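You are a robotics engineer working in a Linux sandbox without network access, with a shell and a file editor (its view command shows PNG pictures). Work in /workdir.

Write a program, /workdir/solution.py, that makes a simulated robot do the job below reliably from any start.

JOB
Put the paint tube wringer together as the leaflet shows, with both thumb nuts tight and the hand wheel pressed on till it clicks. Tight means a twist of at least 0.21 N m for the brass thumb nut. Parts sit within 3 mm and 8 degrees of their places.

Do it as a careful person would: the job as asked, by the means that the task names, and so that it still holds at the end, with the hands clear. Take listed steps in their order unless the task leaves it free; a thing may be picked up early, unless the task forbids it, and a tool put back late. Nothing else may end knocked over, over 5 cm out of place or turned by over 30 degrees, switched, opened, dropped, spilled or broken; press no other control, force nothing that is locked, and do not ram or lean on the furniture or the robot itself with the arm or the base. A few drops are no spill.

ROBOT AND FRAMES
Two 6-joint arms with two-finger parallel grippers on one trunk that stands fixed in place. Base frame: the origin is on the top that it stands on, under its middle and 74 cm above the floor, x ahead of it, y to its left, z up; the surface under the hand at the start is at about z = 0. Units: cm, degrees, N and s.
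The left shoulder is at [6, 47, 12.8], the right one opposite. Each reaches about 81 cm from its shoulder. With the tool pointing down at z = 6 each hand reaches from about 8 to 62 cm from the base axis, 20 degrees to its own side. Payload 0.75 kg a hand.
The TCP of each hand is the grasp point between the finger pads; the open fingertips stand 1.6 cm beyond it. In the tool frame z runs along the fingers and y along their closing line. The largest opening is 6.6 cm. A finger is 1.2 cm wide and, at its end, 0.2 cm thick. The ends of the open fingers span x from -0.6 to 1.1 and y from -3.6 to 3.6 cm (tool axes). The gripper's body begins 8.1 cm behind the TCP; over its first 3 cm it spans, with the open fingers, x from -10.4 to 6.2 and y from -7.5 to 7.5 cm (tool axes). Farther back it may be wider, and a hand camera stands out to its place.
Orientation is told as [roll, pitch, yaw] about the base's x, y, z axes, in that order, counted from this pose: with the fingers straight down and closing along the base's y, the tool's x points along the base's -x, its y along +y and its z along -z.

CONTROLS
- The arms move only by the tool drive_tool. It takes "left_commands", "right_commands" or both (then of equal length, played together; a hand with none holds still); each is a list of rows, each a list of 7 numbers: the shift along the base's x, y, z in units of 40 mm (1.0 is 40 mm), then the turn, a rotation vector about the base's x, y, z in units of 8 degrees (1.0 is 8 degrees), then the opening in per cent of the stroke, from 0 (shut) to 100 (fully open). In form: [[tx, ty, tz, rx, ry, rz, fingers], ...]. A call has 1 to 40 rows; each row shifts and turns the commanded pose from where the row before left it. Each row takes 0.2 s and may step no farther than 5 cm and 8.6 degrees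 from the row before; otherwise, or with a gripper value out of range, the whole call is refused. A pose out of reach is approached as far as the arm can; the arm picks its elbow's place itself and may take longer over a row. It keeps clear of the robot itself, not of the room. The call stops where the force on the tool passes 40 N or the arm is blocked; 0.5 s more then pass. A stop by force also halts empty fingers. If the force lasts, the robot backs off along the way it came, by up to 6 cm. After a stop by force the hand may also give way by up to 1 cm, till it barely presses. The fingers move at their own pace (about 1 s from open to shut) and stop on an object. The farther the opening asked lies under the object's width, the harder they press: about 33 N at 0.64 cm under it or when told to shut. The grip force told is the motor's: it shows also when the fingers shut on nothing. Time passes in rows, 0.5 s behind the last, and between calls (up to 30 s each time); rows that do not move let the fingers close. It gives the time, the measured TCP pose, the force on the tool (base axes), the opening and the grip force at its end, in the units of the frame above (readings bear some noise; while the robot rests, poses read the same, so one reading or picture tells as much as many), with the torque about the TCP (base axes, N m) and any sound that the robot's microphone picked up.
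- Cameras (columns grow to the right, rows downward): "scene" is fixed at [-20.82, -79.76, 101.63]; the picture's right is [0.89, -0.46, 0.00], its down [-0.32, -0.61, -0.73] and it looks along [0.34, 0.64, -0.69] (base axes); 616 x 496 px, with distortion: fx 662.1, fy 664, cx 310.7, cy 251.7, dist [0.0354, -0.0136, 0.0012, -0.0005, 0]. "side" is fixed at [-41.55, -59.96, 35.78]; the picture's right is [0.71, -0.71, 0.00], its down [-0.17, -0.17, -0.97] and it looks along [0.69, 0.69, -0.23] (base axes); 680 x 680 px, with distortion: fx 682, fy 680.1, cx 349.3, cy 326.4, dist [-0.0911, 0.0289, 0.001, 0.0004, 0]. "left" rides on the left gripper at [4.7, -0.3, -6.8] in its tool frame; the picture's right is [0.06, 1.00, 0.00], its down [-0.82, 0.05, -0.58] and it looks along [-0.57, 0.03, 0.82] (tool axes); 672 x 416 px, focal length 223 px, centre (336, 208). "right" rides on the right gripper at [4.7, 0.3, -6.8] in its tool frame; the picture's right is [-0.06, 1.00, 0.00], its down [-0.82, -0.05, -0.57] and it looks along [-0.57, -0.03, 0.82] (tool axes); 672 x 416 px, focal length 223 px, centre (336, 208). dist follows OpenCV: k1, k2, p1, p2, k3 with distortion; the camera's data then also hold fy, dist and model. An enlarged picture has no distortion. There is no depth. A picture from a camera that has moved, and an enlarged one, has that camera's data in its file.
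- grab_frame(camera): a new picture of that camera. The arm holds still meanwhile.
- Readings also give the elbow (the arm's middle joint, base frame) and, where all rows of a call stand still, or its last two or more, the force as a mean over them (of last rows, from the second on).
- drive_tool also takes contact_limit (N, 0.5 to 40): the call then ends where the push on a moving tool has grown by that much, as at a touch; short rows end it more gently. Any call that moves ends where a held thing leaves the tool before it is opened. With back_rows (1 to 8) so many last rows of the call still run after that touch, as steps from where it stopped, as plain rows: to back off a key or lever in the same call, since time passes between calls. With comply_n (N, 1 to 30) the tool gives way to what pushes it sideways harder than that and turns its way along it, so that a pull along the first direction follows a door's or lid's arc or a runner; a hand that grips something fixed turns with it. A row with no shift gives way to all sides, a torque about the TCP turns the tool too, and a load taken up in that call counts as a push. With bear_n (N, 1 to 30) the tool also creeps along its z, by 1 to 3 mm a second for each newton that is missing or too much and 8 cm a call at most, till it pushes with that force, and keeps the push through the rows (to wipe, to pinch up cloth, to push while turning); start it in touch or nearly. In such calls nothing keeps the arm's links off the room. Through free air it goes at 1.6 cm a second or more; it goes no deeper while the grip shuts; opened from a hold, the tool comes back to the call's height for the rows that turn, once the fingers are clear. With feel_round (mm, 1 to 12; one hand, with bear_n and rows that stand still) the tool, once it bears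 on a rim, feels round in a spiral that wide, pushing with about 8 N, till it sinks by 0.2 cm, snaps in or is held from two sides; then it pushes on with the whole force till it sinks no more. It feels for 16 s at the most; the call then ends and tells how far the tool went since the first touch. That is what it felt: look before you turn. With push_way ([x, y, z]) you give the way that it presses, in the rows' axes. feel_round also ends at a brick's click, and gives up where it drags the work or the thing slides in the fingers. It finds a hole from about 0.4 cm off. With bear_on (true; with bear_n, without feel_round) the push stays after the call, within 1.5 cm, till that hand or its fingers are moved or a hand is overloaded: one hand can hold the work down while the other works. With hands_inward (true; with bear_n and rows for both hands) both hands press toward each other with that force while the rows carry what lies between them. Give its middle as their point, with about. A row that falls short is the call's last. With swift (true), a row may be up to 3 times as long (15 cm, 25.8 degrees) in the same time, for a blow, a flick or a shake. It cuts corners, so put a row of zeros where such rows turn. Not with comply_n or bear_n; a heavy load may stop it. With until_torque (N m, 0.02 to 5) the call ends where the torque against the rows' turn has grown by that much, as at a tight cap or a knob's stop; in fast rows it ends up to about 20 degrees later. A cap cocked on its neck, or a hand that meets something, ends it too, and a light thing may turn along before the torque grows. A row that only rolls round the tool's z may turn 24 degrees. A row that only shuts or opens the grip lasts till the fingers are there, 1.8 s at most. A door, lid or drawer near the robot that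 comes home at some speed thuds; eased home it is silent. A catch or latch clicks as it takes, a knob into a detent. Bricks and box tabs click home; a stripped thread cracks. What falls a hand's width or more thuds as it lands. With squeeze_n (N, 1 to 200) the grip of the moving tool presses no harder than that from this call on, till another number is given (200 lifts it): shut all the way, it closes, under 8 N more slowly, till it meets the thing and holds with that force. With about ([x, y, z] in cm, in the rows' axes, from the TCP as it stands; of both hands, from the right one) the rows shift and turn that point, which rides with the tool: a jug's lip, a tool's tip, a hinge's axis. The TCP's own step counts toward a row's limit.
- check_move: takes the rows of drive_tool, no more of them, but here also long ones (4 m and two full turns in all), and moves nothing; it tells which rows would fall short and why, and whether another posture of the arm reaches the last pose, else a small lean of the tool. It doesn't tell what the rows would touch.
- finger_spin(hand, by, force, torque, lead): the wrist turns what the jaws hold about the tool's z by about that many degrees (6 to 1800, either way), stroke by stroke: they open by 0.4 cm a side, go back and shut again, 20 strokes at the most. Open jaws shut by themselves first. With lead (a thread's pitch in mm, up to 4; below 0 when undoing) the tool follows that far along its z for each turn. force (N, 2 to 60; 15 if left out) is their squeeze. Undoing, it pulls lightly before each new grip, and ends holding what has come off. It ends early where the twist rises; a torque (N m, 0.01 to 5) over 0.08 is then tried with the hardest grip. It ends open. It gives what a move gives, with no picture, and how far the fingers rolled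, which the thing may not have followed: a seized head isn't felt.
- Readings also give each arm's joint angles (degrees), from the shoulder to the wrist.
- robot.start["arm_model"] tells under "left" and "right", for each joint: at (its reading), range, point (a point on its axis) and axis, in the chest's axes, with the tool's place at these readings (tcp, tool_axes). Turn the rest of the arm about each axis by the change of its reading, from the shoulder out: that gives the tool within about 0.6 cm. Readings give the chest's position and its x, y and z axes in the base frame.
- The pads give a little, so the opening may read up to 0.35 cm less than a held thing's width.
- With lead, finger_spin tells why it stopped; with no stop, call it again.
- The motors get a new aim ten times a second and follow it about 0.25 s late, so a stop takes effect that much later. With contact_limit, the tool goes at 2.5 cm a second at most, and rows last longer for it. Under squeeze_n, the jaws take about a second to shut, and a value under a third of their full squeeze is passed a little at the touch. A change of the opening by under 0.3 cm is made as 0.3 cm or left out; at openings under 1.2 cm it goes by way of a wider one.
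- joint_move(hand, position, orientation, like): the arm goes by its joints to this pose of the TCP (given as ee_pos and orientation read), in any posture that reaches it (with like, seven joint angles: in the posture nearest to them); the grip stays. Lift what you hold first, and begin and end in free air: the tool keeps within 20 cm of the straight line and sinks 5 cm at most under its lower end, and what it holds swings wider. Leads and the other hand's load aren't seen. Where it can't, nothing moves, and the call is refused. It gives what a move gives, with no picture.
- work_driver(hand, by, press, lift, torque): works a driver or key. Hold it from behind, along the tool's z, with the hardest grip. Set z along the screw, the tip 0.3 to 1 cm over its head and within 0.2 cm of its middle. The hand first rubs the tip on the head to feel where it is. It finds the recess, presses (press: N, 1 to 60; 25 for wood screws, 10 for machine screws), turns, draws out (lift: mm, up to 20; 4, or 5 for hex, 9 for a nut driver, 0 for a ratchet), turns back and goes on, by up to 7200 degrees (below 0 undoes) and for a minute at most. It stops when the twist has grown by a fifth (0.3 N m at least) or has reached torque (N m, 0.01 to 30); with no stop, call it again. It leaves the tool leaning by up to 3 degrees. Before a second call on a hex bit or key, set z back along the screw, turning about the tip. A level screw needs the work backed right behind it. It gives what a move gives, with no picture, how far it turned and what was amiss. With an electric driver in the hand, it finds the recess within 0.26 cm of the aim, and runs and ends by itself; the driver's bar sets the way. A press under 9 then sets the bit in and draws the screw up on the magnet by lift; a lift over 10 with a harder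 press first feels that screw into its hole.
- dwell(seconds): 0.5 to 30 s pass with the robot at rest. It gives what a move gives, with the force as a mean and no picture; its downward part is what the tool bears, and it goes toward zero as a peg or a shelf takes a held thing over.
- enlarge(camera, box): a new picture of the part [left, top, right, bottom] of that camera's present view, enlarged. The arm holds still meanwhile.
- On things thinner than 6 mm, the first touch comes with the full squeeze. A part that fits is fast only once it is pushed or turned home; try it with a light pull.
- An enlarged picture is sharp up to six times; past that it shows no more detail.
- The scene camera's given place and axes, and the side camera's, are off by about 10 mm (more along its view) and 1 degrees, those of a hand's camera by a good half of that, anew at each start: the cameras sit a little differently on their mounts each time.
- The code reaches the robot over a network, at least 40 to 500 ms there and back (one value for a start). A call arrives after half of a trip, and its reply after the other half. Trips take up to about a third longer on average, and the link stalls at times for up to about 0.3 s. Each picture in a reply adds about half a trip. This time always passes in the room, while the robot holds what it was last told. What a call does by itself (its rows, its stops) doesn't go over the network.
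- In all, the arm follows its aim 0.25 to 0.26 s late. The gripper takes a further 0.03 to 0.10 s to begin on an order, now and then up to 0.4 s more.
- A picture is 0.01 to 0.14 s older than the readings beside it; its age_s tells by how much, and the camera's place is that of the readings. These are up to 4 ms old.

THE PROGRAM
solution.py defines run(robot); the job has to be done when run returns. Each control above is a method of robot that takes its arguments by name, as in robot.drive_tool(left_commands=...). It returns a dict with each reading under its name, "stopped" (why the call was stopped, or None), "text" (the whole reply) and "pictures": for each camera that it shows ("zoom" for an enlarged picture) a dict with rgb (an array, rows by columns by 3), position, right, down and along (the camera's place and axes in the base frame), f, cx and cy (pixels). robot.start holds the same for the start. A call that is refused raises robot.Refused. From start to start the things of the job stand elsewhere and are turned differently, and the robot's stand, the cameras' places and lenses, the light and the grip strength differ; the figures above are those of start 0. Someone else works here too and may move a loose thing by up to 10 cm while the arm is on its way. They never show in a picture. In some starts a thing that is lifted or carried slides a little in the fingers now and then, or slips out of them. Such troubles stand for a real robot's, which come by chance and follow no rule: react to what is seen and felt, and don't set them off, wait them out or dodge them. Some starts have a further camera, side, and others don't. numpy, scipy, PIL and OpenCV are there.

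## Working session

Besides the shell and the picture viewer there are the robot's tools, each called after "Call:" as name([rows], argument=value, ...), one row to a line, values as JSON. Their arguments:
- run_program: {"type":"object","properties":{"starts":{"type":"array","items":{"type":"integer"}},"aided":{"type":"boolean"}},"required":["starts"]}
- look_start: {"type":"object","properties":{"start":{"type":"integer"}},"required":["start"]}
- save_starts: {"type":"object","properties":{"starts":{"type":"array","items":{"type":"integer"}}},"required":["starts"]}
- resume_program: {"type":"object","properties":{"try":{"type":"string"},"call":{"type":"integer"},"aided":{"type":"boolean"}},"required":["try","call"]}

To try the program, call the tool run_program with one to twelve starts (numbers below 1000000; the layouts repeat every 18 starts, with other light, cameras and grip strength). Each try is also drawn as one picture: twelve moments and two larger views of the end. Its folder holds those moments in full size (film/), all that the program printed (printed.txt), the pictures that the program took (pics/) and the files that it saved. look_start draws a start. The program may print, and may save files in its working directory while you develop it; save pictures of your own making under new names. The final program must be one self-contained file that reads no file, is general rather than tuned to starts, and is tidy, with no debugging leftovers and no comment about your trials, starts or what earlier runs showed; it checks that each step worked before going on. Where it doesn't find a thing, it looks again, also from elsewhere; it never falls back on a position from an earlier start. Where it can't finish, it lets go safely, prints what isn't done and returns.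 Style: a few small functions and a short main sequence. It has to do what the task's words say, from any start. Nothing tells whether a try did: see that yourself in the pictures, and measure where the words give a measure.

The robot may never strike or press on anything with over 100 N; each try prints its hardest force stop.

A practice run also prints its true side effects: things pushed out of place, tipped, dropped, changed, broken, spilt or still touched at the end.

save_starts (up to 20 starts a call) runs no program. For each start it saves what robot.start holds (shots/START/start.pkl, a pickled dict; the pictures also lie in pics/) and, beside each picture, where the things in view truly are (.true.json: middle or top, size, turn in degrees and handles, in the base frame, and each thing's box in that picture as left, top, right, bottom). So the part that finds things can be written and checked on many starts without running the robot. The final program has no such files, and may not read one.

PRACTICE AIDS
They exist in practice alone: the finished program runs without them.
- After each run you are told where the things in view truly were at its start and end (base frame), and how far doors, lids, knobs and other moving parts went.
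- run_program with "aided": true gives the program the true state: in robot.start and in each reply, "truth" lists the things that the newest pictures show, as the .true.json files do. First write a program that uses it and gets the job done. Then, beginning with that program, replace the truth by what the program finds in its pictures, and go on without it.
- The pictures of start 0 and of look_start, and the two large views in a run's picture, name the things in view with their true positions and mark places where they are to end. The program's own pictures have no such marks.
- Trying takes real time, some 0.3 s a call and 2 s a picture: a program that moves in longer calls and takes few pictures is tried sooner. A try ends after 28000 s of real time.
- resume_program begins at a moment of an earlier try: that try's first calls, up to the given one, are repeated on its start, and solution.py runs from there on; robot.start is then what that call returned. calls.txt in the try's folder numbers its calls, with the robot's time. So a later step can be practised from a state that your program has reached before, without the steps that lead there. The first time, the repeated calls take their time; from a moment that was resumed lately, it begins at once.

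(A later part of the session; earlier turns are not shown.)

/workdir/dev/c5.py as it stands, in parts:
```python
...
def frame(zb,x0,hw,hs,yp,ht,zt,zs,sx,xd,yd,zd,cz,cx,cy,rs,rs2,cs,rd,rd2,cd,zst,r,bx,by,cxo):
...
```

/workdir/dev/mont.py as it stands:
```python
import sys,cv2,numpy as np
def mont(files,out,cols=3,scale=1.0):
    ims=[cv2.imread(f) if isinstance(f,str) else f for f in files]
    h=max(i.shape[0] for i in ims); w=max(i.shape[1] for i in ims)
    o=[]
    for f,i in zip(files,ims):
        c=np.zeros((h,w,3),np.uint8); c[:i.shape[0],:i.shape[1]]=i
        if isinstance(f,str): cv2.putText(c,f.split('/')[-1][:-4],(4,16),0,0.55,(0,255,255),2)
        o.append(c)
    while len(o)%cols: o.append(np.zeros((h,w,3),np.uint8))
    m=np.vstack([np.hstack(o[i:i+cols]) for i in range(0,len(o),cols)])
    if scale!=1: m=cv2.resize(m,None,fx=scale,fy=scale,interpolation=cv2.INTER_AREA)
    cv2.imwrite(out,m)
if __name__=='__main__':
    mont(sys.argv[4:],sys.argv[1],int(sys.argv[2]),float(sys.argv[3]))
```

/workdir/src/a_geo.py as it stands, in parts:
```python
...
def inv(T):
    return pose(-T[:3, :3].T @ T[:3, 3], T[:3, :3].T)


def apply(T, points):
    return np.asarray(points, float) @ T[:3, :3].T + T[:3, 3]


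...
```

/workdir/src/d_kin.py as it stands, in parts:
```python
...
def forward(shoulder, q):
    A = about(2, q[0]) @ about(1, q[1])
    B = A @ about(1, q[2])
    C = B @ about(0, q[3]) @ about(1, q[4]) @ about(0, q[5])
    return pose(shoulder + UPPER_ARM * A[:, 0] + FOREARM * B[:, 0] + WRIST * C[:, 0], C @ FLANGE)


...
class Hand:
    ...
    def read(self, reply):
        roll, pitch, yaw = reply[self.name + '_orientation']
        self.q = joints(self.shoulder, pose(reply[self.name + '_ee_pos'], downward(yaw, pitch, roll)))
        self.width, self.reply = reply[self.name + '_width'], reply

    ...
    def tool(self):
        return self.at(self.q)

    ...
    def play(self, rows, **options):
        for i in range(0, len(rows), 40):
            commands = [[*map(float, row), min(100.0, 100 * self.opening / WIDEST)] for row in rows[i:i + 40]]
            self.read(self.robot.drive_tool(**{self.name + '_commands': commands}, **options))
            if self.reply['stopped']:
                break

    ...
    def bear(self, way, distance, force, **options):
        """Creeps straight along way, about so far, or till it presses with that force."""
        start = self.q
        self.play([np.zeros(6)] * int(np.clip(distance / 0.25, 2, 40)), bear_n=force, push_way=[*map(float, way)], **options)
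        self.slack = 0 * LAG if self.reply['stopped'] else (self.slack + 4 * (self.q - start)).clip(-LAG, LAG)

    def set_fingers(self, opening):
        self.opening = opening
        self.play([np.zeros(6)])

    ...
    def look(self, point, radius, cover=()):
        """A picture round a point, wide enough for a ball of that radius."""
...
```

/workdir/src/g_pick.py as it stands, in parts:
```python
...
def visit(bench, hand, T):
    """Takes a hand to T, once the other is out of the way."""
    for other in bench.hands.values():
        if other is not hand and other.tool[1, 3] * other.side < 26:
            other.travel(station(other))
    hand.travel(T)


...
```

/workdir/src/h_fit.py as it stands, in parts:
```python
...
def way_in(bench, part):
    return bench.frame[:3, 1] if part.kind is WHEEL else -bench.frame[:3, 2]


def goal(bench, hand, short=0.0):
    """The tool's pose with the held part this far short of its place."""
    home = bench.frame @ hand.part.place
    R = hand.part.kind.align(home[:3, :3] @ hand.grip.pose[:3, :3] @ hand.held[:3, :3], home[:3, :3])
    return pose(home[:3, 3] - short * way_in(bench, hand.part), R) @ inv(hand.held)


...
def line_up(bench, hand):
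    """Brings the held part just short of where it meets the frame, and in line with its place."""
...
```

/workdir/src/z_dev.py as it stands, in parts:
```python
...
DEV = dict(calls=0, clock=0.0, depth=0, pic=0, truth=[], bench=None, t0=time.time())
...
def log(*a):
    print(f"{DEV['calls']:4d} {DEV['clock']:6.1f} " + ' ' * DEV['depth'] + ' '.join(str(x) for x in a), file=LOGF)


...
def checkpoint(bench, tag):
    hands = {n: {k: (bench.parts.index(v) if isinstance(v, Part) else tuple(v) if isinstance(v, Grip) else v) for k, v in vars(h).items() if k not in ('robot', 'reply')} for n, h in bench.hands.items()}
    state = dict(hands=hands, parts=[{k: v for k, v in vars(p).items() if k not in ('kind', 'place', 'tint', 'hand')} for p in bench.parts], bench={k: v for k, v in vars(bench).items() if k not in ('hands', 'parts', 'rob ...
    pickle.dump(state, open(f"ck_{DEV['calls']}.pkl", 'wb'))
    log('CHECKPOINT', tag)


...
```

```bash
cd /workdir && cat src/g_pick.py src/h_fit.py src/m_main.py
```

```text
# ---------------------------------------------------------------- picking up and setting down

GAP, STANDOFF = 0.5, 6.5  # room beside each finger, and how far back the hand looks before it takes something


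def visit(bench, hand, T):
    """Takes a hand to T, once the other is out of the way."""
    for other in bench.hands.values():
        if other is not hand and other.tool[1, 3] * other.side < 26:
            other.travel(station(other))
    hand.travel(T)


def strain(hand, T, opening, obstacles, fingers=True):
    """How awkward it is for the hand to stand at T; infinite where it can't."""
    tilt = between(T[:3, 2], -Z)
    if tilt > 52 or not hand.reaches(T):
        return np.inf
    points, wanted = hand_points(opening)
    room = (distances(apply(T, points), obstacles) / wanted)[(wanted > 1.5) | fingers].min()
    q = hand.solve(T)
    return np.inf if room < 0.3 else tilt / 30 + (q[5] / 2.5) ** 2 + (q[2] < 0.6) + 4 * max(0, 1 - room)


def fitting_strain(bench, hand, part, grip):
    if hand.name != part.hand or not grip.final:
        return np.inf
    T = bench.frame @ part.place @ grip.pose
    return strain(hand, T, grip.width + GAP, bench.obstacles(part), fingers=False) if hand.reaches(backed(T, -2)) else np.inf


def ways_to_take(bench, part, T):
    """Each way to take the part lying at T, the best first: (cost, whether it can be fitted so, hand, grip, the part's pose for it)."""
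    obstacles, ways = bench.obstacles(part), []
    for hand, grip in itertools.product(bench.hands.values(), part.kind.grips):
        later = None
        for P in [T @ pose(R=S) for S in part.kind.twins]:
            now = strain(hand, P @ grip.pose, min(grip.width + 2 * GAP, WIDEST), obstacles)
            if now < np.inf:
                later = later or fitting_strain(bench, hand, part, grip)
                ways.append((now + grip.cost + min(later, 20), later < np.inf, hand, grip, P))
    return sorted(ways, key=lambda way: way[0])


def free_spots(bench, part):
    """Flat places with room round them, the best for passing from hand to hand first."""
    into, half = bench.obstacles(part)
    grid, ring = box(range(8, 45, 2), range(-30, 25, 2), (0,)), lathe([(0, part.kind.shape.radius + 1)], sides=12)
    grid = np.array([p + Z * bench.floor(p) for p in grid if len({bench.floor(p + r) for r in ring}) == 1])
    room = distances(grid + Z, (into[2:], half[2:])) - part.kind.shape.radius
    far = np.max([np.linalg.norm(grid - hand.shoulder, axis=1) for hand in bench.hands.values()], axis=0)
    order = np.argsort(far.clip(55) - 1.5 * room.clip(max=5))
    return grid[order[room[order] > 1.5]]


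def way_to_set_down(bench, hand, part, grip, rest):
    """A tool pose at which a part in this grip can be left lying as rest, and be taken from there to good purpose."""
    kind, obstacles = part.kind, bench.obstacles(part)
    down = rest @ grip.pose[:3, 2]
    spare = np.clip(between(down, -Z) - 36, 0, 24) * (kind.shape.radius < 3)  # a small part may be left leaning, to settle
    if between(down, -Z) - spare > 52:
        return None
    leaning = turn(unit(np.cross(down, -Z) + 1e-12), spare) @ rest
    for spot in free_spots(bench, part)[:40:3]:
        options = [(strain(hand, bench.lying(kind, spot, H @ leaning) @ grip.pose, min(grip.width + 2 * GAP, WIDEST), obstacles), H) for H in spins(Z, 12)]
        for cost, H in sorted(options, key=lambda option: option[0])[:8]:
            if cost < np.inf:
                ways = ways_to_take(bench, part, bench.lying(kind, spot, H @ rest))
                if ways and ways[0][0] < (6 if rest is kind.rests[0] else 99):
                    return bench.lying(kind, spot, H @ leaning)
    return None


def plan(bench, part):
    """The hand and grip to take the part with, the part's pose for that grip, and where to set it down (None if it can be fitted)."""
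    ways = ways_to_take(bench, part, part.pose)
    if ways and ways[0][1]:
        return *ways[0][2:], None
    for rest in part.kind.rests:
        tried = set()
        for _, _, hand, grip, P in ways:
            if (hand, id(grip)) not in tried and len(tried) < 6 and between(rest @ grip.pose[:3, 2], -Z) < 76:
                tried.add((hand, id(grip)))
                T = way_to_set_down(bench, hand, part, grip, rest)
                if T is not None:
                    return hand, grip, P, T
    raise Mishap('no hand can take it as it lies')


def approach(bench, part):
    """Brings a hand over the part, looking again till it lies where the plan has it."""
    for _ in range(4):
        hand, grip, P, later = plan(bench, part)
        hand.opening = min(grip.width + 2 * GAP, WIDEST)
        visit(bench, hand, backed(P @ grip.pose, STANDOFF))
        spot = part.pose[:3, 3]
        if not (inspect(bench, hand, part, spot) or inspect(bench, hand, part, spot, 4)):
            raise Mishap('it is not where it was')
        seen = pose(part.pose[:3, 3], part.kind.align(P[:3, :3], part.pose[:3, :3]))
        change = twist(inv(P) @ seen)
        if np.linalg.norm(change[:3]) < 1.5 and np.linalg.norm(change[3:]) < 0.15:
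            return hand, grip, seen, later
    raise Mishap('it keeps lying elsewhere')


def take(bench, part):
    """Picks the part up. Gives the hand, and the part's pose for setting it down if it can't be fitted from this grip."""
    hand, grip, P, later = approach(bench, part)
    kind, T = part.kind, P @ grip.pose
    above = FINGERTIP - apply(inv(grip.pose), kind.shape.corners)[:, 2].min() + 0.5
    hand.move(backed(T, above), pace=2)
    view = hand.look(P[:3, 3], kind.shape.radius + 1, bench.cover(part))
    agrees, seen = search(view, kind.shape, [part.pose], leeway((0.4, 0.4, 0.15), 1.5))
    if agrees < 0.4:
        raise Mishap('it has moved')
    T = pose(seen[:3, 3] - P[:3, 3]) @ T
    if np.linalg.norm((inv(T) @ hand.tool)[:2, 3]) > 0.2:
        hand.nudge([Z], apply(T, [Z]), T[:3, 2], 0.12)
    hand.move(T, pace=1.2)
    hand.set_fingers(0)
    hand.held, part.pose = inv(hand.tool) @ pose(seen[:3, 3], P[:3, :3]), None
    hand.held[1, 3] = inv(grip.pose)[1, 3]
    if not -0.5 < hand.width - grip.width < 0.4:
        part.pose = seen
        raise Mishap('the fingers did not close on it')
    hand.part, hand.grip = part, grip
    hand.move(pose(4 * Z) @ hand.tool, pace=2)
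    see_held(bench, hand)
    return hand, later


def set_down(bench, hand, P):
    """Leaves the held part at pose P."""
    part = hand.part
    R = P[:3, :3] @ hand.grip.pose[:3, :3]
    hand.travel(pose(3 * Z) @ P @ hand.grip.pose)
    see_held(bench, hand)
    T = bench.lying(part.kind, P[:3, 3], R @ hand.held[:3, :3]) @ inv(hand.held)
    hand.move(pose(0.05 * Z) @ T, pace=1.2)
    part.pose = hand.tool @ hand.held
    hand.let_go(min(hand.width + 2 * GAP, WIDEST))
    hand.move(backed(hand.tool, STANDOFF), pace=2)
    inspect(bench, hand, part, part.pose[:3, 3])


def fetch(bench, part):
    """Gets the part into the hand that fits it, in a grip that suits its place."""
    for _ in range(5):
        survey(bench, [part])
        if part.pose is None:
            raise Mishap('it is not to be seen')
        hand, later = take(bench, part)
        if later is None:
            return hand
        set_down(bench, hand, later)
    raise Mishap('it could not be brought into a fitting grip')


# ---------------------------------------------------------------- fitting the parts

def way_in(bench, part):
    return bench.frame[:3, 1] if part.kind is WHEEL else -bench.frame[:3, 2]


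def goal(bench, hand, short=0.0):
    """The tool's pose with the held part this far short of its place."""
    home = bench.frame @ hand.part.place
    R = hand.part.kind.align(home[:3, :3] @ hand.grip.pose[:3, :3] @ hand.held[:3, :3], home[:3, :3])
    return pose(home[:3, 3] - short * way_in(bench, hand.part), R) @ inv(hand.held)


def shortfall(bench, hand):
    """How far the held part still has to go."""
    return (bench.frame @ hand.part.place - hand.tool @ hand.held)[:3, 3] @ way_in(bench, hand.part)


def line_up(bench, hand):
    """Brings the held part just short of where it meets the frame, and in line with its place."""
    kind = hand.part.kind
    for short in (2.5, 0.6):
        hand.move(goal(bench, hand, kind.entry + short), pace=1.2)
        see_held(bench, hand)
        see_frame(bench, hand)
    hand.nudge(apply(hand.held, kind.keys), apply(goal(bench, hand) @ hand.held, kind.keys), way_in(bench, hand.part), kind.play)


def slide_in(bench, hand):
    """Lets the held part creep into its place; where it stands on a rim, it feels for the way in."""
    way = way_in(bench, hand.part)
    for attempt in range(4):
        line_up(bench, hand)
        hand.bear(way, shortfall(bench, hand) + 2.5, 5)
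        if shortfall(bench, hand) > 0.35:
            hand.bear(way, 0, 9, feel_round=4)
        if shortfall(bench, hand) < 0.35:
            return
        hand.bear(-way, hand.part.kind.entry + 4 - shortfall(bench, hand), 5)
    raise Mishap('it will not go in')


def screw_on(bench, hand):
    raise Halt


def press_on(bench, hand):
    raise Halt


def withdraw(hand):
    hand.let_go(min(hand.grip.width + GAP, WIDEST))
    hand.move(backed(hand.tool, 6), pace=1.2)


def check(bench, hand, part):
    """Looks whether the part sits in its place."""
    see_frame(bench, hand)
    home = bench.frame @ part.place
    view = hand.look(home[:3, 3], part.kind.shape.radius + 1.5, bench.cover(part))
    agrees, T = search(view, part.kind.shape, [home], leeway(0.3, 3))
    part.fitted = True


def fit_part(bench, hand):
    part = hand.part
    visit(bench, hand, goal(bench, hand, part.kind.entry + 4))
    {NUT: screw_on, WHEEL: press_on}.get(part.kind, slide_in)(bench, hand)
    withdraw(hand)
    check(bench, hand, part)


# ---------------------------------------------------------------- the job

def prepare(bench):
    calibrate(bench)
    find_leaflet(bench)
    survey(bench, bench.parts)


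def assemble(bench, part):
    fit_part(bench, fetch(bench, part))


def run(robot):
    bench = Bench(robot)
    prepare(bench)
    for part in bench.parts:
        assemble(bench, part)
```

```bash
cd /workdir && cat src/z_dev.py dev/mk.py dev/lg.sh dev/ov.py dev/e1.py; ls runs | tail -5; df -h /workdir | tail -1
```

```text
# ================================================================ development wrapper
import json, os, pickle, sys, time, traceback
np.set_printoptions(precision=2, suppress=True, linewidth=250)
CFG = json.load(open('/workdir/dev/cfg.json'))
DEV = dict(calls=0, clock=0.0, depth=0, pic=0, truth=[], bench=None, t0=time.time())
os.makedirs('ov', exist_ok=True)
LOGF = open('log.txt', 'w', buffering=1)


def log(*a):
    print(f"{DEV['calls']:4d} {DEV['clock']:6.1f} " + ' ' * DEV['depth'] + ' '.join(str(x) for x in a), file=LOGF)


class Spy:
    def __init__(self, robot):
        self._r, self.start, self.Refused = robot, robot.start, robot.Refused

    def __getattr__(self, name):
        def call(**k):
            r = getattr(self._r, name)(**k)
            DEV['calls'] += 1
            DEV['clock'] = r.get('clock', DEV['clock'])
            if r.get('truth'):
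                DEV['truth'] = r['truth']
            if name != 'enlarge':
                h = k.get('hand') or ('left' if 'left_commands' in k else 'right')
                rows = k.get(h + '_commands', [])
                opts = {a: b for a, b in k.items() if not a.endswith('_commands')}
                said = [l for l in r['text'].split('\n') if not l.startswith(('left', 'right', 'chest', 'clock', 'truth'))]
                log('.', name[:6], h[0], len(rows), opts or '', np.array(r[h + '_ee_pos']), 'w', r[h + '_width'], 'F', np.array(r[h + '_contact_force']), 'tq', r[h + '_ft_torque'], r['stopped'] or '', ' | '.join(said)[:400])
            return r
        return call


def _draw(view, shape, T, text):
    im = np.ascontiguousarray(view.rgb[..., ::-1]).copy()
    for u in view.project(apply(T, shape.points[shown(view, shape, T, most=500)])):
        cv2.circle(im, (int(round(u[0] * 8)), int(round(u[1] * 8))), 6, (255, 0, 255), -1, cv2.LINE_AA, 3)
    cv2.putText(im, text, (4, 22), 0, 0.7, (0, 255, 255), 2)
    DEV['pic'] += 1
    cv2.imwrite(f"ov/{DEV['calls']:04d}_{DEV['pic']:03d}.jpg", im, [1, 88])


def _name(shape):
    for n, k in list(globals().items()):
        if k is shape or isinstance(k, Kind) and k.shape is shape:
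            return n.split('_')[-1] if 'BLOCK' in n else n.split('_')[0]
    return '?'


def _near(T, name):
    key = dict(BLOCK='block', BRASS='brass roller', STEEL='steel roller').get(name, name.lower())
    tr = DEV['truth']
    tr = tr.get('things', []) if isinstance(tr, dict) else tr
    c = [t for t in tr if key in t['name'] and 'centre' in t]
    if not c:
        return ''
    t = min(c, key=lambda t: np.linalg.norm(np.array(t['centre']) - T[:3, 3]))
    return f"true {t['centre']} yaw {t.get('yaw')} tilt {t.get('tilt')}"


_search = search
def search(view, shape, guesses, doubt, keep=6):
    a, T = _search(view, shape, guesses, doubt, keep)
    n = _name(shape)
    log('see', n, f'{a:.2f}', T[:3, 3], 'rot', np.degrees(rotvec(T[:3, :3])).round(1), _near(T, n), f"#{DEV['pic'] + 1}")
    _draw(view, shape, T, f"{DEV['calls']} {n} {a:.2f}")
    return a, T


def _show(x):
    if isinstance(x, Hand): return x.name
    if isinstance(x, Part): return x.name
    if isinstance(x, Bench): return ''
    if isinstance(x, Grip): return f'grip(w{x.width} z{x.pose[:3, 2]} p{x.pose[:3, 3]} {x.final})'
    if isinstance(x, np.ndarray) and x.shape == (4, 4): return f'{x[:3, 3]}'
    if isinstance(x, (tuple, list)): return '(' + ','.join(_show(y) for y in x[:11]) + ')'
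    if isinstance(x, float): return f'{x:.2f}'
    return str(x)


def _wrap(name):
    f = globals()[name]
    def g(*a, **k):
        log('>', name, *[_show(x) for x in a])
        DEV['depth'] += 1
        t = time.process_time()
        try:
            r = f(*a, **k)
        except Mishap as e:
            DEV['depth'] -= 1
            log('!', name, e)
            raise
        DEV['depth'] -= 1
        if r is not None or time.process_time() - t > 2:
            log('<', name, _show(r), f'cpu {time.process_time() - t:.1f}')
        return r
    globals()[name] = g


for _n in CFG['trace'].split():
    if _n in globals():
        _wrap(_n)

_nudge = Hand.nudge
def _nudged(self, points, goals, way, play):
    flat = np.eye(3) - np.outer(way, way)
    before, n = (goals - apply(self.tool, points)) @ flat, DEV['calls']
    _nudge(self, points, goals, way, play)
    log('nudge', before.ravel(), '->', ((goals - apply(self.tool, points)) @ flat).ravel(), DEV['calls'] - n, 'calls')
Hand.nudge = _nudged

DRIVES = []
_drive = Hand.drive
def _driven(self, aims, **options):
    q0, s0 = self.q, self.slack
    try:
        _drive(self, aims, **options)
    finally:
        r = self.reply
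        DRIVES.append(dict(call=DEV['calls'], hand=self.name, q0=q0, s0=s0, aims=np.array(aims), q=self.q, s=self.slack, F=r[self.name + '_contact_force'], tq=r[self.name + '_ft_torque'], mean=r.get(self.name + '_mean force'), part=self.part and self.part.name))
Hand.drive = _driven

VIEWS = []
_inspect = inspect
def inspect(bench, hand, part, spot, *a, **k):
    if not CFG.get('views'):
        return _inspect(bench, hand, part, spot, *a, **k)
    look = Hand.look
    def spy(self, *b):
        view = look(self, *b)
        VIEWS.append(dict(hand=self.name, rgb=cv2.imencode('.png', view.rgb)[1], f=view.f, centre=view.centre, camera=view.camera, tool=self.tool, width=self.width, spot=spot, part=bench.parts.index(part), frame=bench.frame, leaflet=bench.leaflet, call=DEV['calls'], known=[(bench.parts.index(p), T) for p, T in bench.known(part)]))
        return view
    Hand.look = spy
    try:
        ok = _inspect(bench, hand, part, spot, *a, **k)
        tr = [t['centre'] for t in DEV['truth'] if t['name'].endswith(part.name) and 'centre' in t]
        VIEWS[-1]['true'] = good = any(np.linalg.norm((np.array(c) - spot)[:2]) < 2 for c in tr)
        if not good:
            part.pose = None
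        return ok and good
    finally:
        Hand.look = look

_bear = Hand.bear
def _borne(self, way, distance, force, **k):
    def off():
        if self.part is None:
            return self.tool[:3, 3]
        b = DEV['bench']
        P = self.tool @ self.held
        return (P - b.frame @ self.part.place)[:3, 3], np.degrees(rotvec(P[:3, :3] @ self.part.kind.align(P[:3, :3], (b.frame @ self.part.place)[:3, :3]).T)).round(1)
    a = off()
    _bear(self, way, distance, force, **k)
    log('bear', force, k or '', *a, '->', *off(), 'F', self.reply.get(self.name + '_mean force'), (self.reply['stopped'] or '')[30:90], self.reply.get('sound', ''))
Hand.bear = _borne

_KINDS = [BRASS_ROLLER, STEEL_ROLLER, SPACER_BLOCK, PRESSURE_BLOCK, PLATE, NUT, BED, WHEEL]
def checkpoint(bench, tag):
    hands = {n: {k: (bench.parts.index(v) if isinstance(v, Part) else tuple(v) if isinstance(v, Grip) else v) for k, v in vars(h).items() if k not in ('robot', 'reply')} for n, h in bench.hands.items()}
    state = dict(hands=hands, parts=[{k: v for k, v in vars(p).items() if k not in ('kind', 'place', 'tint', 'hand')} for p in bench.parts], bench={k: v for k, v in vars(bench).items() if k not in ('hands', 'parts', 'robot')})
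    pickle.dump(state, open(f"ck_{DEV['calls']}.pkl", 'wb'))
    log('CHECKPOINT', tag)


def restore(robot, path):
    state = pickle.load(open(path, 'rb'))
    DEV['calls'] = int(path.split('_')[-1][:-4])
    bench = Bench.__new__(Bench)
    vars(bench).update(state['bench'])
    bench.parts, bench.hands = leaflet_steps(), {}
    for p, s in zip(bench.parts, state['parts']):
        vars(p).update(s)
    for n, s in state['hands'].items():
        h = bench.hands[n] = Hand.__new__(Hand)
        vars(h).update(s, robot=robot, reply=robot.start)
        h.part = None if h.part is None else bench.parts[h.part]
        h.grip = h.grip and Grip(*h.grip)
    return bench


class Halt(BaseException):
    pass


_assemble, _fit_part, _run = assemble, fit_part, run
def assemble(bench, part):
    DEV['bench'] = bench
    if part.fitted:
        return
    checkpoint(bench, 'before ' + part.name)
    if bench.parts.index(part) >= CFG.get('stop', 99):
        raise Halt
    _assemble(bench, part)


def fit_part(bench, hand):
    checkpoint(bench, 'holding ' + hand.part.name)
    _fit_part(bench, hand)


def run(robot):
    global Bench, prepare
    robot = Spy(robot)
    try:
        if CFG.get('resume'):
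            bench = DEV['bench'] = restore(robot, CFG['resume'])
            if CFG.get('script'):
                exec(open(CFG['script']).read(), dict(globals(), bench=bench, robot=robot))
                raise Halt
            for hand in bench.hands.values():
                if hand.part:
                    fit_part(bench, hand)
            Bench, prepare = (lambda robot: bench), (lambda bench: None)
        _run(robot)
    except Halt:
        pass
    except Exception:
        log(traceback.format_exc())
        print(traceback.format_exc()[-400:])
    pickle.dump((DRIVES, VIEWS), open('data.pkl', 'wb'))
    log('END real', round(time.time() - DEV['t0']))
import sys,json,glob
cfg=dict(trace='calibrate learn_mount find_frame find_leaflet survey inspect see_held see_frame plan approach take set_down fetch slide_in screw_on press_on check recover put_aside locate')
for a in sys.argv[1:]:
    k,v=a.split('=',1)
    if k=='resume': v='/workdir/runs/'+v
    if k=='script': v='/workdir/dev/'+v
    cfg[k]=int(v) if v.isdigit() else v
json.dump(cfg,open('/workdir/dev/cfg.json','w'))
src=''.join(open(f).read() for f in sorted(glob.glob('/workdir/src/[a-z]_*.py')))
compile(src,'solution','exec'); open('/workdir/solution.py','w').write(src)
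#!/bin/bash
# lg.sh run from to [all]
awk -v a=${2:-0} -v b=${3:-99999} '$1>=a && $1<=b' /workdir/runs/$1/log.txt | if [ -z "$4" ]; then grep -v '^ *[0-9]* *[0-9.]* *\. drive' | grep -v '> see_\|> plan\|> approach\|< inspect\|> survey\|> line_up\|< approach\|< take\|< fetch'; else cat; fi | sed 's/  */ /g' | cut -c1-220
# usage: ov.py run cols scale ids...   (ids: picture numbers or a-b)
import sys,glob,cv2
sys.path.insert(0,'/workdir/dev')
from mont import mont
run,cols,scale=sys.argv[1],int(sys.argv[2]),float(sys.argv[3]); fs=[]
for a in sys.argv[4:]:
    lo,hi=(a.split('-')*2)[:2]
    for i in range(int(lo),int(hi)+1): fs+=glob.glob(f'/workdir/runs/{run}/ov/*_{i:03d}.jpg')
mont([cv2.imread(f) for f in fs],'/workdir/v/a.png',cols,scale)
hand=bench.hands['left']; kind=hand.part.kind; part=hand.part
visit(bench, hand, goal(bench, hand, kind.entry + 2.5))
def rep(tag):
    P=inv(bench.frame@part.place)@hand.tool@hand.held
    log(tag,'off',P[:3,3],'rot',np.degrees(rotvec(P[:3,:3])),'mean',hand.reply.get('left_mean force'))
def raw(tag,T):
    q0=hand.q; hand.slack=0*LAG; aim=hand.solve(T); hand.drive([aim]); log(tag,'aim-q',np.degrees(aim-hand.q),'dq',np.degrees(hand.q-q0)); hand.slack=np.sign(hand.q-q0)*LAG
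see_held(bench, hand); see_frame(bench, hand)
O=[np.zeros(6)]
hand.move(goal(bench,hand,kind.entry+0.5),pace=1.2); rep('HOVER')
hand.play(O*4,bear_n=5,push_way=[0,0,-1]); rep('borne4')
hand.play(O*4); rep('still')
hand.play(O*4,bear_n=5,push_way=[0,0,-1]); rep('borne4')
hand.play(O*8,bear_n=5,push_way=[0,0,-1]); rep('borne8')
hand.play(O*12,bear_n=5,push_way=[0,0,-1]); rep('borne12')
hand.play(O*4); rep('still')
hand.play(O*12,bear_n=10,push_way=[0,0,-1]); rep('borne12 10N')
hand.play(O*4); rep('still')
hand.let_go(2.1); rep('open')
hand.play(O*4); rep('still')
raw('up',pose(4*Z)@hand.tool); rep('up')
hand.move(pose([26,20,16],downward(-60)))
hand.move(pose([26,20,12],downward(-60))); T=hand.tool
for n in (2,4,8):
    hand.play(O*n,bear_n=5,push_way=[0,0,-1]); log(n,twist(inv(T)@hand.tool)); T=hand.tool
hand.play(O*4); log('still',twist(inv(T)@hand.tool)); T=hand.tool
raw('up',pose(4*Z)@hand.tool); log('up',twist(inv(T)@hand.tool)); T=hand.tool
for n in (4,8):
    hand.play(O*n,bear_n=5,push_way=[0,0,1]); log(n,twist(inv(T)@hand.tool)); T=hand.tool
021_start4
021_start6
021_start9
022_start0
022_start2
/dev/vda        252G  3.0G   79G   4% /
```

```bash
cd /workdir && ls v pics | head -60; ls runs/022_start2 | head -50; dev/lg.sh 022_start2 236 270; cat runs/022_start2/printed.txt | head -30
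```

```text
pics:

v:
a.png
b.png
left0.png
left1.png
right0.png
right1.png
scene0.png
scene1.png
calls.txt
ck_112.pkl
ck_122.pkl
ck_134.pkl
ck_143.pkl
ck_155.pkl
ck_180.pkl
ck_194.pkl
ck_219.pkl
ck_231.pkl
ck_239.pkl
ck_253.pkl
ck_262.pkl
ck_52.pkl
ck_60.pkl
ck_74.pkl
ck_99.pkl
data.pkl
film
film.png
log.txt
ov
pics
printed.txt
solution.py
 239 559.2 see PLATE 0.78 [34.53 24.24 6.05] rot [-0.3 -0.1 0.7] true [34.4, 24.0, 6.0] yaw -90.0 tilt 0 #132
 239 559.2 < see_held 0.07 cpu 0.1
 239 559.2 CHECKPOINT holding bridge plate
 240 563.8 > slide_in left
 242 565.2 see PLATE 0.80 [25.95 4.21 14.41] rot [0.9 0.6 0.8] true [25.9, 3.9, 14.4] yaw -90.0 tilt 1 #133
 242 565.2 < see_held 0.03 cpu 0.1
 243 565.2 see FRAME 0.00 [24.05 4.23 0.02] rot [-0.1 -0.1 0.8] true [23.9, 4.1, 6.5] yaw -90.0 tilt 0 #134
 243 565.2 see FRAME 0.86 [24.14 4.3 0.11] rot [0.2 0. 0.7] true [23.9, 4.1, 6.5] yaw -90.0 tilt 0 #135
 245 568.2 see PLATE 0.81 [26.16 4.38 13.25] rot [0.4 0.4 0.6] true [26.1, 4.2, 13.3] yaw -90.0 tilt 0 #136
 245 568.2 < see_held 0.04 cpu 0.1
 246 568.2 see FRAME 0.83 [24.07 4.31 0.21] rot [-0.3 -0.4 1. ] true [23.9, 4.1, 6.5] yaw -90.0 tilt 0 #137
 248 571.5 nudge [-0.25 0.02 -0. -0.19 0.04 -0. ] -> [ 0.04 -0.03 0. 0.02 -0.04 0. ] 2 calls
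 249 575.7 bear 5 [-0.04 0.04 2.09] [1.1 1. 0.2] -> [-0.06 -0.02 -0.26] [-0.2 0.5 -0.2] F [3.68, -6.6, 4.96] 
 251 578.9 > check left bridge plate
 252 578.9 see FRAME 0.51 [23.98 4.27 0.06] rot [-0.1 0. 0.7] true [23.9, 4.1, 6.5] yaw -90.0 tilt 0 #138
 253 578.9 see PLATE 0.85 [25.85 4.4 10.89] rot [0.6 0.5 0.7] true [25.8, 4.2, 10.9] yaw -90.0 tilt 0 #139
 253 578.9 CHECKPOINT before thumb nut
 253 578.9 > fetch thumb nut
 253 578.9 > take thumb nut
 253 578.9 < plan (left,grip(w2.77 z[ 0. 0. -1.] p[0. 0. 1.25] True),[ 6.81 -7.93 0.76],None) cpu 1.8
 254 587.4 > inspect left thumb nut [ 6.81 -7.93 0.76]
 255 587.4 see NUT 0.73 [ 6.7 -7.69 0.64] rot [0.2 0.7 0. ] true [6.7, -7.9, 0.7] yaw -59.0 tilt 0 #140
 255 587.4 see NUT 0.73 [ 6.7 -7.69 0.64] rot [ -0.6 0.5 -117.5] true [6.7, -7.9, 0.7] yaw -59.0 tilt 0 #141
 257 591.0 see NUT 0.77 [ 6.68 -7.65 0.63] rot [-0.2 0.1 0.1] true [6.7, -7.9, 0.7] yaw -59.0 tilt 0 #142
 258 592.7 nudge [-0.08 -0.27 0. ] -> [-0.11 0.05 0. ] 1 calls
 262 596.7 see NUT 0.71 [ 6.73 -7.7 4.46] rot [ 0.4 -0.3 74.6] true [6.7, -8.0, 4.5] yaw -60.0 tilt 1 #143
 262 596.7 < see_held 0.06 cpu 0.2
 262 596.7 CHECKPOINT holding thumb nut
 263 603.1 > screw_on left
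 263 603.1 END real 1194
```

```bash
cd /workdir && ls runs/ | head -30 | tr '\n' ' '; ls runs/001*/pics | head -30; ls shots | tr '\n' ' '; cat start0/pics/000_scene.true.json 2>/dev/null | head -c 600; ls start0/pics
```

```text
002_start0 003_start0 004_start0 004_start1 004_start4 005_start0 005_start2 006_start0 006_start1 007_start0 007_start1 008_start0 008_start1 008_start2 008_start3 009_start2 009_start3 010_start2 010_start3 010_start5 011_start2 012_start1 012_start10 012_start14 012_start17 012_start3 012_start4 012_start6 012_start7 012_start8 0 1 10 11 12 13 14 15 16 17 2 3 4 5 6 7 8 9 000_left.json
000_left.png
000_right.json
000_right.png
000_scene.json
000_scene.png
000_side.json
000_side.pngls: cannot access 'runs/001*/pics': No such file or directory
```

View /workdir/runs/022_start2/film.png

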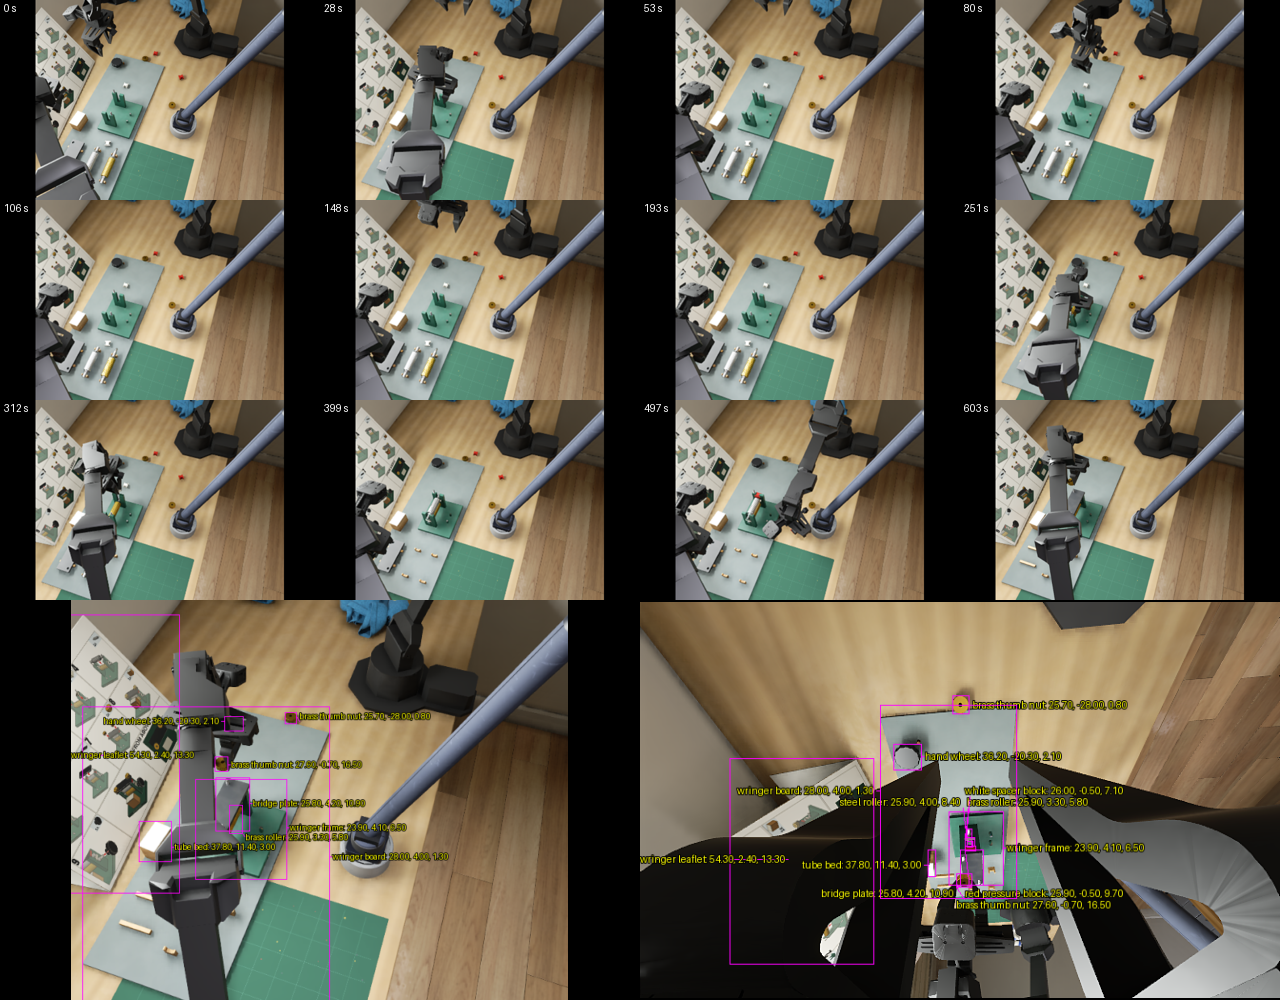

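```bash
cd /workdir && cat > dev/e1.py <<'E'
hand=bench.hands['left']; kind=hand.part.kind; part=hand.part
visit(bench, hand, goal(bench, hand, kind.entry + 4))
def rep(tag):
    P=inv(bench.frame@part.place)@hand.tool@hand.held
    log(tag,'off',P[:3,3],'tilt',P[:3,2],'q5',np.degrees(hand.q[5]),[ (t['centre'],t.get('yaw'),t.get('tilt')) for t in DEV['truth'] if 'nut' in t['name'] or 'frame' in t['name']])
line_up(bench, hand); rep('LINED')
way=way_in(bench,part)
hand.bear(way,2,5); rep('BORNE')
hand.look(apply(hand.tool,Z),3)
rep('BORNE')
for i in range(3):
    r=robot.finger_spin(hand='left',by=720,force=15,torque=0.25,lead=1.0); hand.read(r); log(r['text'])
    hand.look(apply(hand.tool,Z),3); rep('SPUN')
E
python3 dev/mk.py resume=022_start2/ck_262.pkl script=e1.py
```

```text
(no output)
```

Call:
resume_program(try="022_start2", call=262, aided=true)

```text
start 2: the program ran to its end; ended at 762 s after 20 calls; force stops 0; side effects: wringer nut is still touched; picture: runs/023_start2/film.png
truly, at the start (base frame, cm): brass roller middle [20.0, 23.2, 2.4], turned -56.0 degrees; steel roller middle [26.5, 24.0, 2.4], turned -58.0 degrees; white spacer block middle [28.2, -10.9, 1.3], turned 5.0 degrees; red pressure block middle [22.3, -33.0, 0.7], turned -173.0 degrees; white spacer block middle [24.3, 15.7, 1.3], turned 107.0 degrees; red pressure block middle [7.2, -23.2, 0.7], turned -146.0 degrees; bridge plate middle [34.5, 24.0, 1.8], turned -90.0 degrees; tube bed middle [37.8, 11.4, 3.0], turned -95.0 degrees; brass thumb nut middle [6.7, -7.9, 0.7], turned -59.0 degrees; brass thumb nut middle [25.7, -28.0, 0.8], turned -71.0 degrees; hand wheel middle [36.2, -20.3, 2.1], turned -85.0 degrees; wringer frame middle [24.0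, 4.0, 6.5], turned -90.0 degrees; wringer board middle [28.0, 4.0, 1.3], turned -90.0 degrees; wringer leaflet middle [54.3, 2.4, 13.3], turned -84.0 degrees; saucer leaflet middle [57.9, 51.5, 13.3], turned -90.0 degrees
truly, at the end (base frame, cm): brass roller middle [25.9, 3.3, 5.8], turned 0.0 degrees; steel roller middle [25.8, 4.0, 8.4], turned 1.0 degrees; white spacer block middle [25.8, 8.7, 7.1], turned 91.0 degrees; red pressure block middle [25.8, 8.6, 9.7], turned -90.0 degrees; white spacer block middle [25.9, -0.5, 7.1], turned -89.0 degrees; red pressure block middle [25.9, -0.5, 9.7], turned 91.0 degrees; bridge plate middle [25.8, 4.2, 10.9], turned -89.0 degrees; tube bed middle [37.8, 11.4, 3.0], turned -95.0 degrees; brass thumb nut middle [27.4, -0.4, 12.5], turned 2.0 degrees; brass thumb nut middle [25.7, -28.0, 0.8], turned -71.0 degrees; hand wheel middle [36.2, -20.3, 2.1], turned -85.0 degrees; wringer frame middle [23.9, 4.1, 6.5], turned -90.0 degrees; wringer board middle [28.0, 4.0, 1.3], turned -90.0 degrees; wringer leaflet middle [54.3, 2.4, 13.3], turned -84.0 degrees
```

```bash
cd /workdir && cut -c1-420 runs/023_start2/log.txt; python3 dev/ov.py 023_start2 3 0.6 1-6; ls runs/023_start2/pics
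```

```text
 263  602.8 . drive_ l 26  [27.48 -0.38 18.5 ] w 2.62 F [  7.3 -14.7   5.2] tq [0.16, 0.14, -0.01]  
 264  604.3 . drive_ l 4  [27.45  0.15 16.23] w 2.62 F [  9.6 -18.6   4.3] tq [0.14, 0.17, -0.06]  
 264  604.3 > see_held  left
 265  604.3  see NUT 0.61 [27.63 -0.03 14.71] rot [1.3 1.  0.5] true [27.6, -0.3, 14.7] yaw -134.0 tilt 1 #1
 265  604.3 < see_held 0.02 cpu 0.2
 265  604.3 > see_frame  left
 266  604.3  see FRAME 0.82 [23.89  4.26 -0.09] rot [-0.5  0.3  0.7] true [23.9, 4.1, 6.5] yaw -90.0 tilt 0 #2
 267  606.5 . drive_ l 4  [27.19  0.12 15.03] w 2.62 F [  9.  -17.9   2.6] tq [0.14, 0.15, -0.02]  
 267  606.5 > see_held  left
 268  606.5  see NUT 0.64 [27.4  -0.11 13.52] rot [-0.9  0.3 -0. ] true [27.3, -0.3, 13.5] yaw -134.0 tilt 1 #3
 268  606.5 < see_held 0.00 cpu 0.2
 268  606.5 > see_frame  left
 269  606.5  see FRAME 0.76 [23.96  4.21 -0.12] rot [-0.4  0.4  0.4] true [23.9, 4.1, 6.5] yaw -90.0 tilt 0 #4
 270  608.5 . drive_ l 3  [27.43  0.23 15.04] w 2.62 F [-1.7  3.8 -2.6] tq [-0.18, -0.1, 0.05]  
 271  609.8 . drive_ l 3  [27.29  0.21 15.17] w 2.62 F [-0.1  0.5 -1. ] tq [0.18, 0.16, -0.01]  
 272  611.1 . drive_ l 3  [27.31  0.03 15.16] w 2.62 F [  5.4 -11.8   3.2] tq [0.21, 0.01, 0.0]  
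 273  612.3 . drive_ l 3  [27.5   0.19 15.2 ] w 2.62 F [ 2.5 -3.   1. ] tq [0.16, 0.16, -0.03]  
 274  613.6 . drive_ l 3  [27.33  0.09 15.19] w 2.62 F [  5.3 -10.6   3.7] tq [0.11, 0.13, 0.01]  
 274  613.6 nudge [ 0.14 -0.05 -0.  ] -> [-0.01 -0.    0.  ] 5 calls
 274  613.6 LINED off [0.   0.02 1.81] tilt [-0.01  0.02  1.  ] q5 23.390917752100773 [([27.5, -0.4, 13.7], -134.0, 2), ([25.7, -28.0, 0.8], -71.0, 6), ([23.9, 4.1, 6.5], -90.0, 0)]
 275  615.9 . drive_ l 8 {'bear_n': 5, 'push_way': [-0.007512013684254151, -0.007072344530424129, -0.9999467743801402]} [27.28  0.08 14.1 ] w 2.62 F [  5.7 -13.4   9.3] tq [0.3, 0.2, 0.0]  
 275  615.9 bear 5  [0.02 0.03 1.81] [-0.9 -0.5  0. ] -> [-0.03  0.    0.72] [-1.4 -0.6  0. ] F [5.44, -12.75, 6.52]  
 275  615.9 BORNE off [-0.03 -0.    0.72] tilt [-0.01  0.02  1.  ] q5 23.440517977327843 [([27.5, -0.4, 12.6], -134.0, 0), ([25.7, -28.0, 0.8], -71.0, 6), ([23.9, 4.1, 6.5], -90.0, 0)]
 276  615.9 BORNE off [-0.03 -0.    0.72] tilt [-0.01  0.02  1.  ] q5 23.440517977327843 [([27.5, -0.4, 12.6], -134.0, 0), ([25.7, -28.0, 0.8], -71.0, 6), ([23.9, 4.1, 6.5], -90.0, 0)]
 277  657.2 . finger l 0 {'hand': 'left', 'by': 720, 'force': 15, 'torque': 0.25, 'lead': 1.0} [27.13  0.09 13.32] w 2.72 F [ 4.  -6.3  3.1] tq [0.21, 0.07, 0.01] the arm has no room for the strokes fingers rolled: 133.0 | strokes: 5 | stopped: the arm has no room for the strokes
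 277  657.2 clock: 657.2
left_ee_pos: [27.13, 0.09, 13.32]
left_orientation: [2.3, 0.7, 120.0]
left_contact_force: [4.0, -6.3, 3.1]
left_ft_torque: [0.21, 0.07, 0.01]
left_width: 2.72
left_finger_force: 12.6
left_joint angles: [64.9, 32.6, 0.0, 60.5, 2.2, 86.0, -175.3]
left_elbow: [15.0, 27.81, 34.91]
right_ee_pos: [25.62, -32.4, 33.03]
right_orientation: [1.2, -1.9, 90.2]
right_contact_force: [1.3, 0.0, 1.2]
right_ft_torque: [-0.01, 0.01, -0.01]
right_width: 2.98
right_finger_force: 0.1
right_joint angles: [34.8, -18.5, 0.0, 89.3, 2.3, 109.1, -54.6]
right_elbow: [2.83, -49.2, 43.11]
chest position: [-0.01, 0.01, 12.8]
chest axes: [[1.0, 0.0, 0.0], [0.0, 1.0, 0.0], [0.0, 0.0, 1.0]]
fingers rolled: 133.0
strokes: 5
stopped: the arm has no room for the strokes
 278  657.2 SPUN off [-0.25  0.4  -0.05] tilt [-0.02 -0.    1.  ] q5 175.26538423831371 [([27.4, -0.4, 12.6], 96.0, 0), ([25.7, -28.0, 0.8], -71.0, 6), ([23.9, 4.1, 6.5], -90.0, 0)]
 279  729.3 . finger l 0 {'hand': 'left', 'by': 720, 'force': 15, 'torque': 0.25, 'lead': 1.0} [27.06 -0.24 13.21] w 6.59 F [ 0.1 -0.3  1. ] tq [-0.02, -0.03, 0.03]  fingers rolled: 96.0 | strokes: 4
 279  729.3 clock: 729.3
left_ee_pos: [27.06, -0.24, 13.21]
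left_orientation: [1.5, 0.9, 119.4]
left_contact_force: [0.1, -0.3, 1.0]
left_mean force: [0.12, 0.31, 0.82]
left_ft_torque: [-0.02, -0.03, 0.03]
left_width: 6.59
left_finger_force: 0.0
left_joint angles: [65.4, 33.2, 0.0, 59.6, 1.5, 86.1, -175.3]
left_elbow: [14.91, 27.51, 34.59]
right_ee_pos: [25.61, -32.41, 33.04]
right_orientation: [1.2, -1.9, 90.2]
right_contact_force: [1.1, -0.2, 0.1]
right_mean force: [0.2, 0.12, -0.07]
right_ft_torque: [0.04, 0.02, 0.02]
right_width: 2.98
right_finger_force: 0.0
right_joint angles: [34.8, -18.6, 0.0, 89.3, 2.3, 109.1, -54.6]
right_elbow: [2.83, -49.2, 43.11]
chest position: [-0.01, 0.01, 12.8]
chest axes: [[1.0, 0.0, 0.0], [0.0, 1.0, 0.0], [0.0, 0.0, 1.0]]
fingers rolled: 96.0
strokes: 4
 280  729.3 SPUN off [-0.3   0.07 -0.15] tilt [-0.03 -0.01  1.  ] q5 175.27028952726985 [([27.4, -0.4, 12.5], 5.0, 0), ([25.7, -28.0, 0.8], -71.0, 6), ([23.9, 4.1, 6.5], -90.0, 0)]
 281  762.1 . finger l 0 {'hand': 'left', 'by': 720, 'force': 15, 'torque': 0.25, 'lead': 1.0} [27.13 -0.01 13.06] w 2.72 F [-2.4  7.  -0.2] tq [-0.25, 0.09, 0.08] the arm has no room for the strokes fingers rolled: 3.0 | strokes: 3 | stopped: the arm has no room for the strokes
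 281  762.1 clock: 762.1
left_ee_pos: [27.13, -0.01, 13.06]
left_orientation: [1.5, 0.1, 128.4]
left_contact_force: [-2.4, 7.0, -0.2]
left_ft_torque: [-0.25, 0.09, 0.08]
left_width: 2.72
left_finger_force: 12.7
left_joint angles: [65.2, 33.2, 0.0, 59.8, 1.4, 86.4, -166.5]
left_elbow: [15.01, 27.51, 34.61]
right_ee_pos: [25.61, -32.41, 33.04]
right_orientation: [1.2, -1.9, 90.2]
right_contact_force: [-0.8, 0.4, -0.9]
right_ft_torque: [-0.01, -0.02, 0.01]
right_width: 2.98
right_finger_force: 0.1
right_joint angles: [34.8, -18.6, 0.0, 89.3, 2.3, 109.1, -54.7]
right_elbow: [2.83, -49.2, 43.11]
chest position: [-0.01, 0.01, 12.8]
chest axes: [[1.0, 0.0, 0.0], [0.0, 1.0, 0.0], [0.0, 0.0, 1.0]]
fingers rolled: 3.0
strokes: 3
stopped: the arm has no room for the strokes
 282  762.1 SPUN off [-0.26  0.3  -0.3 ] tilt [-0.02 -0.01  1.  ] q5 166.4423803817254 [([27.4, -0.4, 12.5], 3.0, 0), ([25.7, -28.0, 0.8], -71.0, 6), ([23.9, 4.1, 6.5], -90.0, 0)]
 282  762.1 END real 1178
306_zoom.json
306_zoom.png
309_zoom.json
309_zoom.png
310_zoom.json
310_zoom.png
312_zoom.json
312_zoom.png
313_zoom.json
313_zoom.png
320_zoom.json
320_zoom.png
323_zoom.json
323_zoom.png
326_zoom.json
326_zoom.png
328_zoom.json
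328_zoom.png
```

View /workdir/v/a.png

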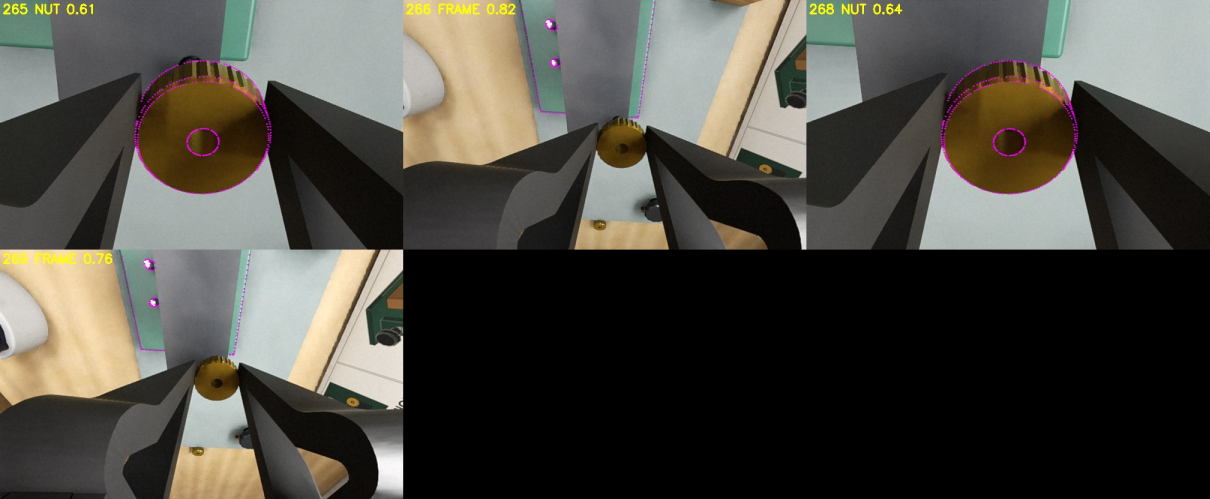

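```bash
cd /workdir && cat > dev/e1.py <<'E'
hand=bench.hands['left']; kind=hand.part.kind; part=hand.part
visit(bench, hand, goal(bench, hand, kind.entry + 4))
def rep(tag):
    P=inv(bench.frame@part.place)@hand.tool
    log(tag,'off',P[:3,3],'tilt',P[:3,2],'q5',round(np.degrees(hand.q[5]),1),'slack',np.degrees(hand.slack),[ (t['centre'],t.get('yaw'),t.get('tilt')) for t in DEV['truth'] if 'nut' in t['name'] and t['centre'][2]>5 or 'frame' in t['name']])
line_up(bench, hand); rep('LINED')
way=way_in(bench,part)
hand.bear(way,2,5); rep('BORNE')
def roll(to,step=23.5,**k):
    d=to-np.degrees(hand.q[5]+hand.slack[5]); n=int(abs(d)/step)+1
    z=forward(hand.shoulder,hand.q+hand.slack)[:3,2]
    hand.play([np.r_[0,0,0,z*d/n/8]]*n,**k)
hand.part=None
hand.play([np.zeros(6)],squeeze_n=15)
for i in range(9):
    roll(150,until_torque=0.15,**(dict(bear_n=4) if i<2 else {})); rep('FWD')
    stop=hand.reply['stopped']
    if stop and i>3: break
    hand.set_fingers(3.7); rep('open')
    roll(-150); hand.look(apply(hand.tool,Z),3); rep('BACK')
    hand.set_fingers(0); rep('shut')
checkpoint(bench,'tight')
for i in range(3):
    hand.play([np.zeros(6)]*3); rep('still')
    roll(np.degrees(hand.q[5])+4,step=2); rep('more')
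hand.look(apply(hand.tool,Z),3); rep('END')
E
python3 dev/mk.py resume=022_start2/ck_262.pkl script=e1.py
```

```text
(no output)
```

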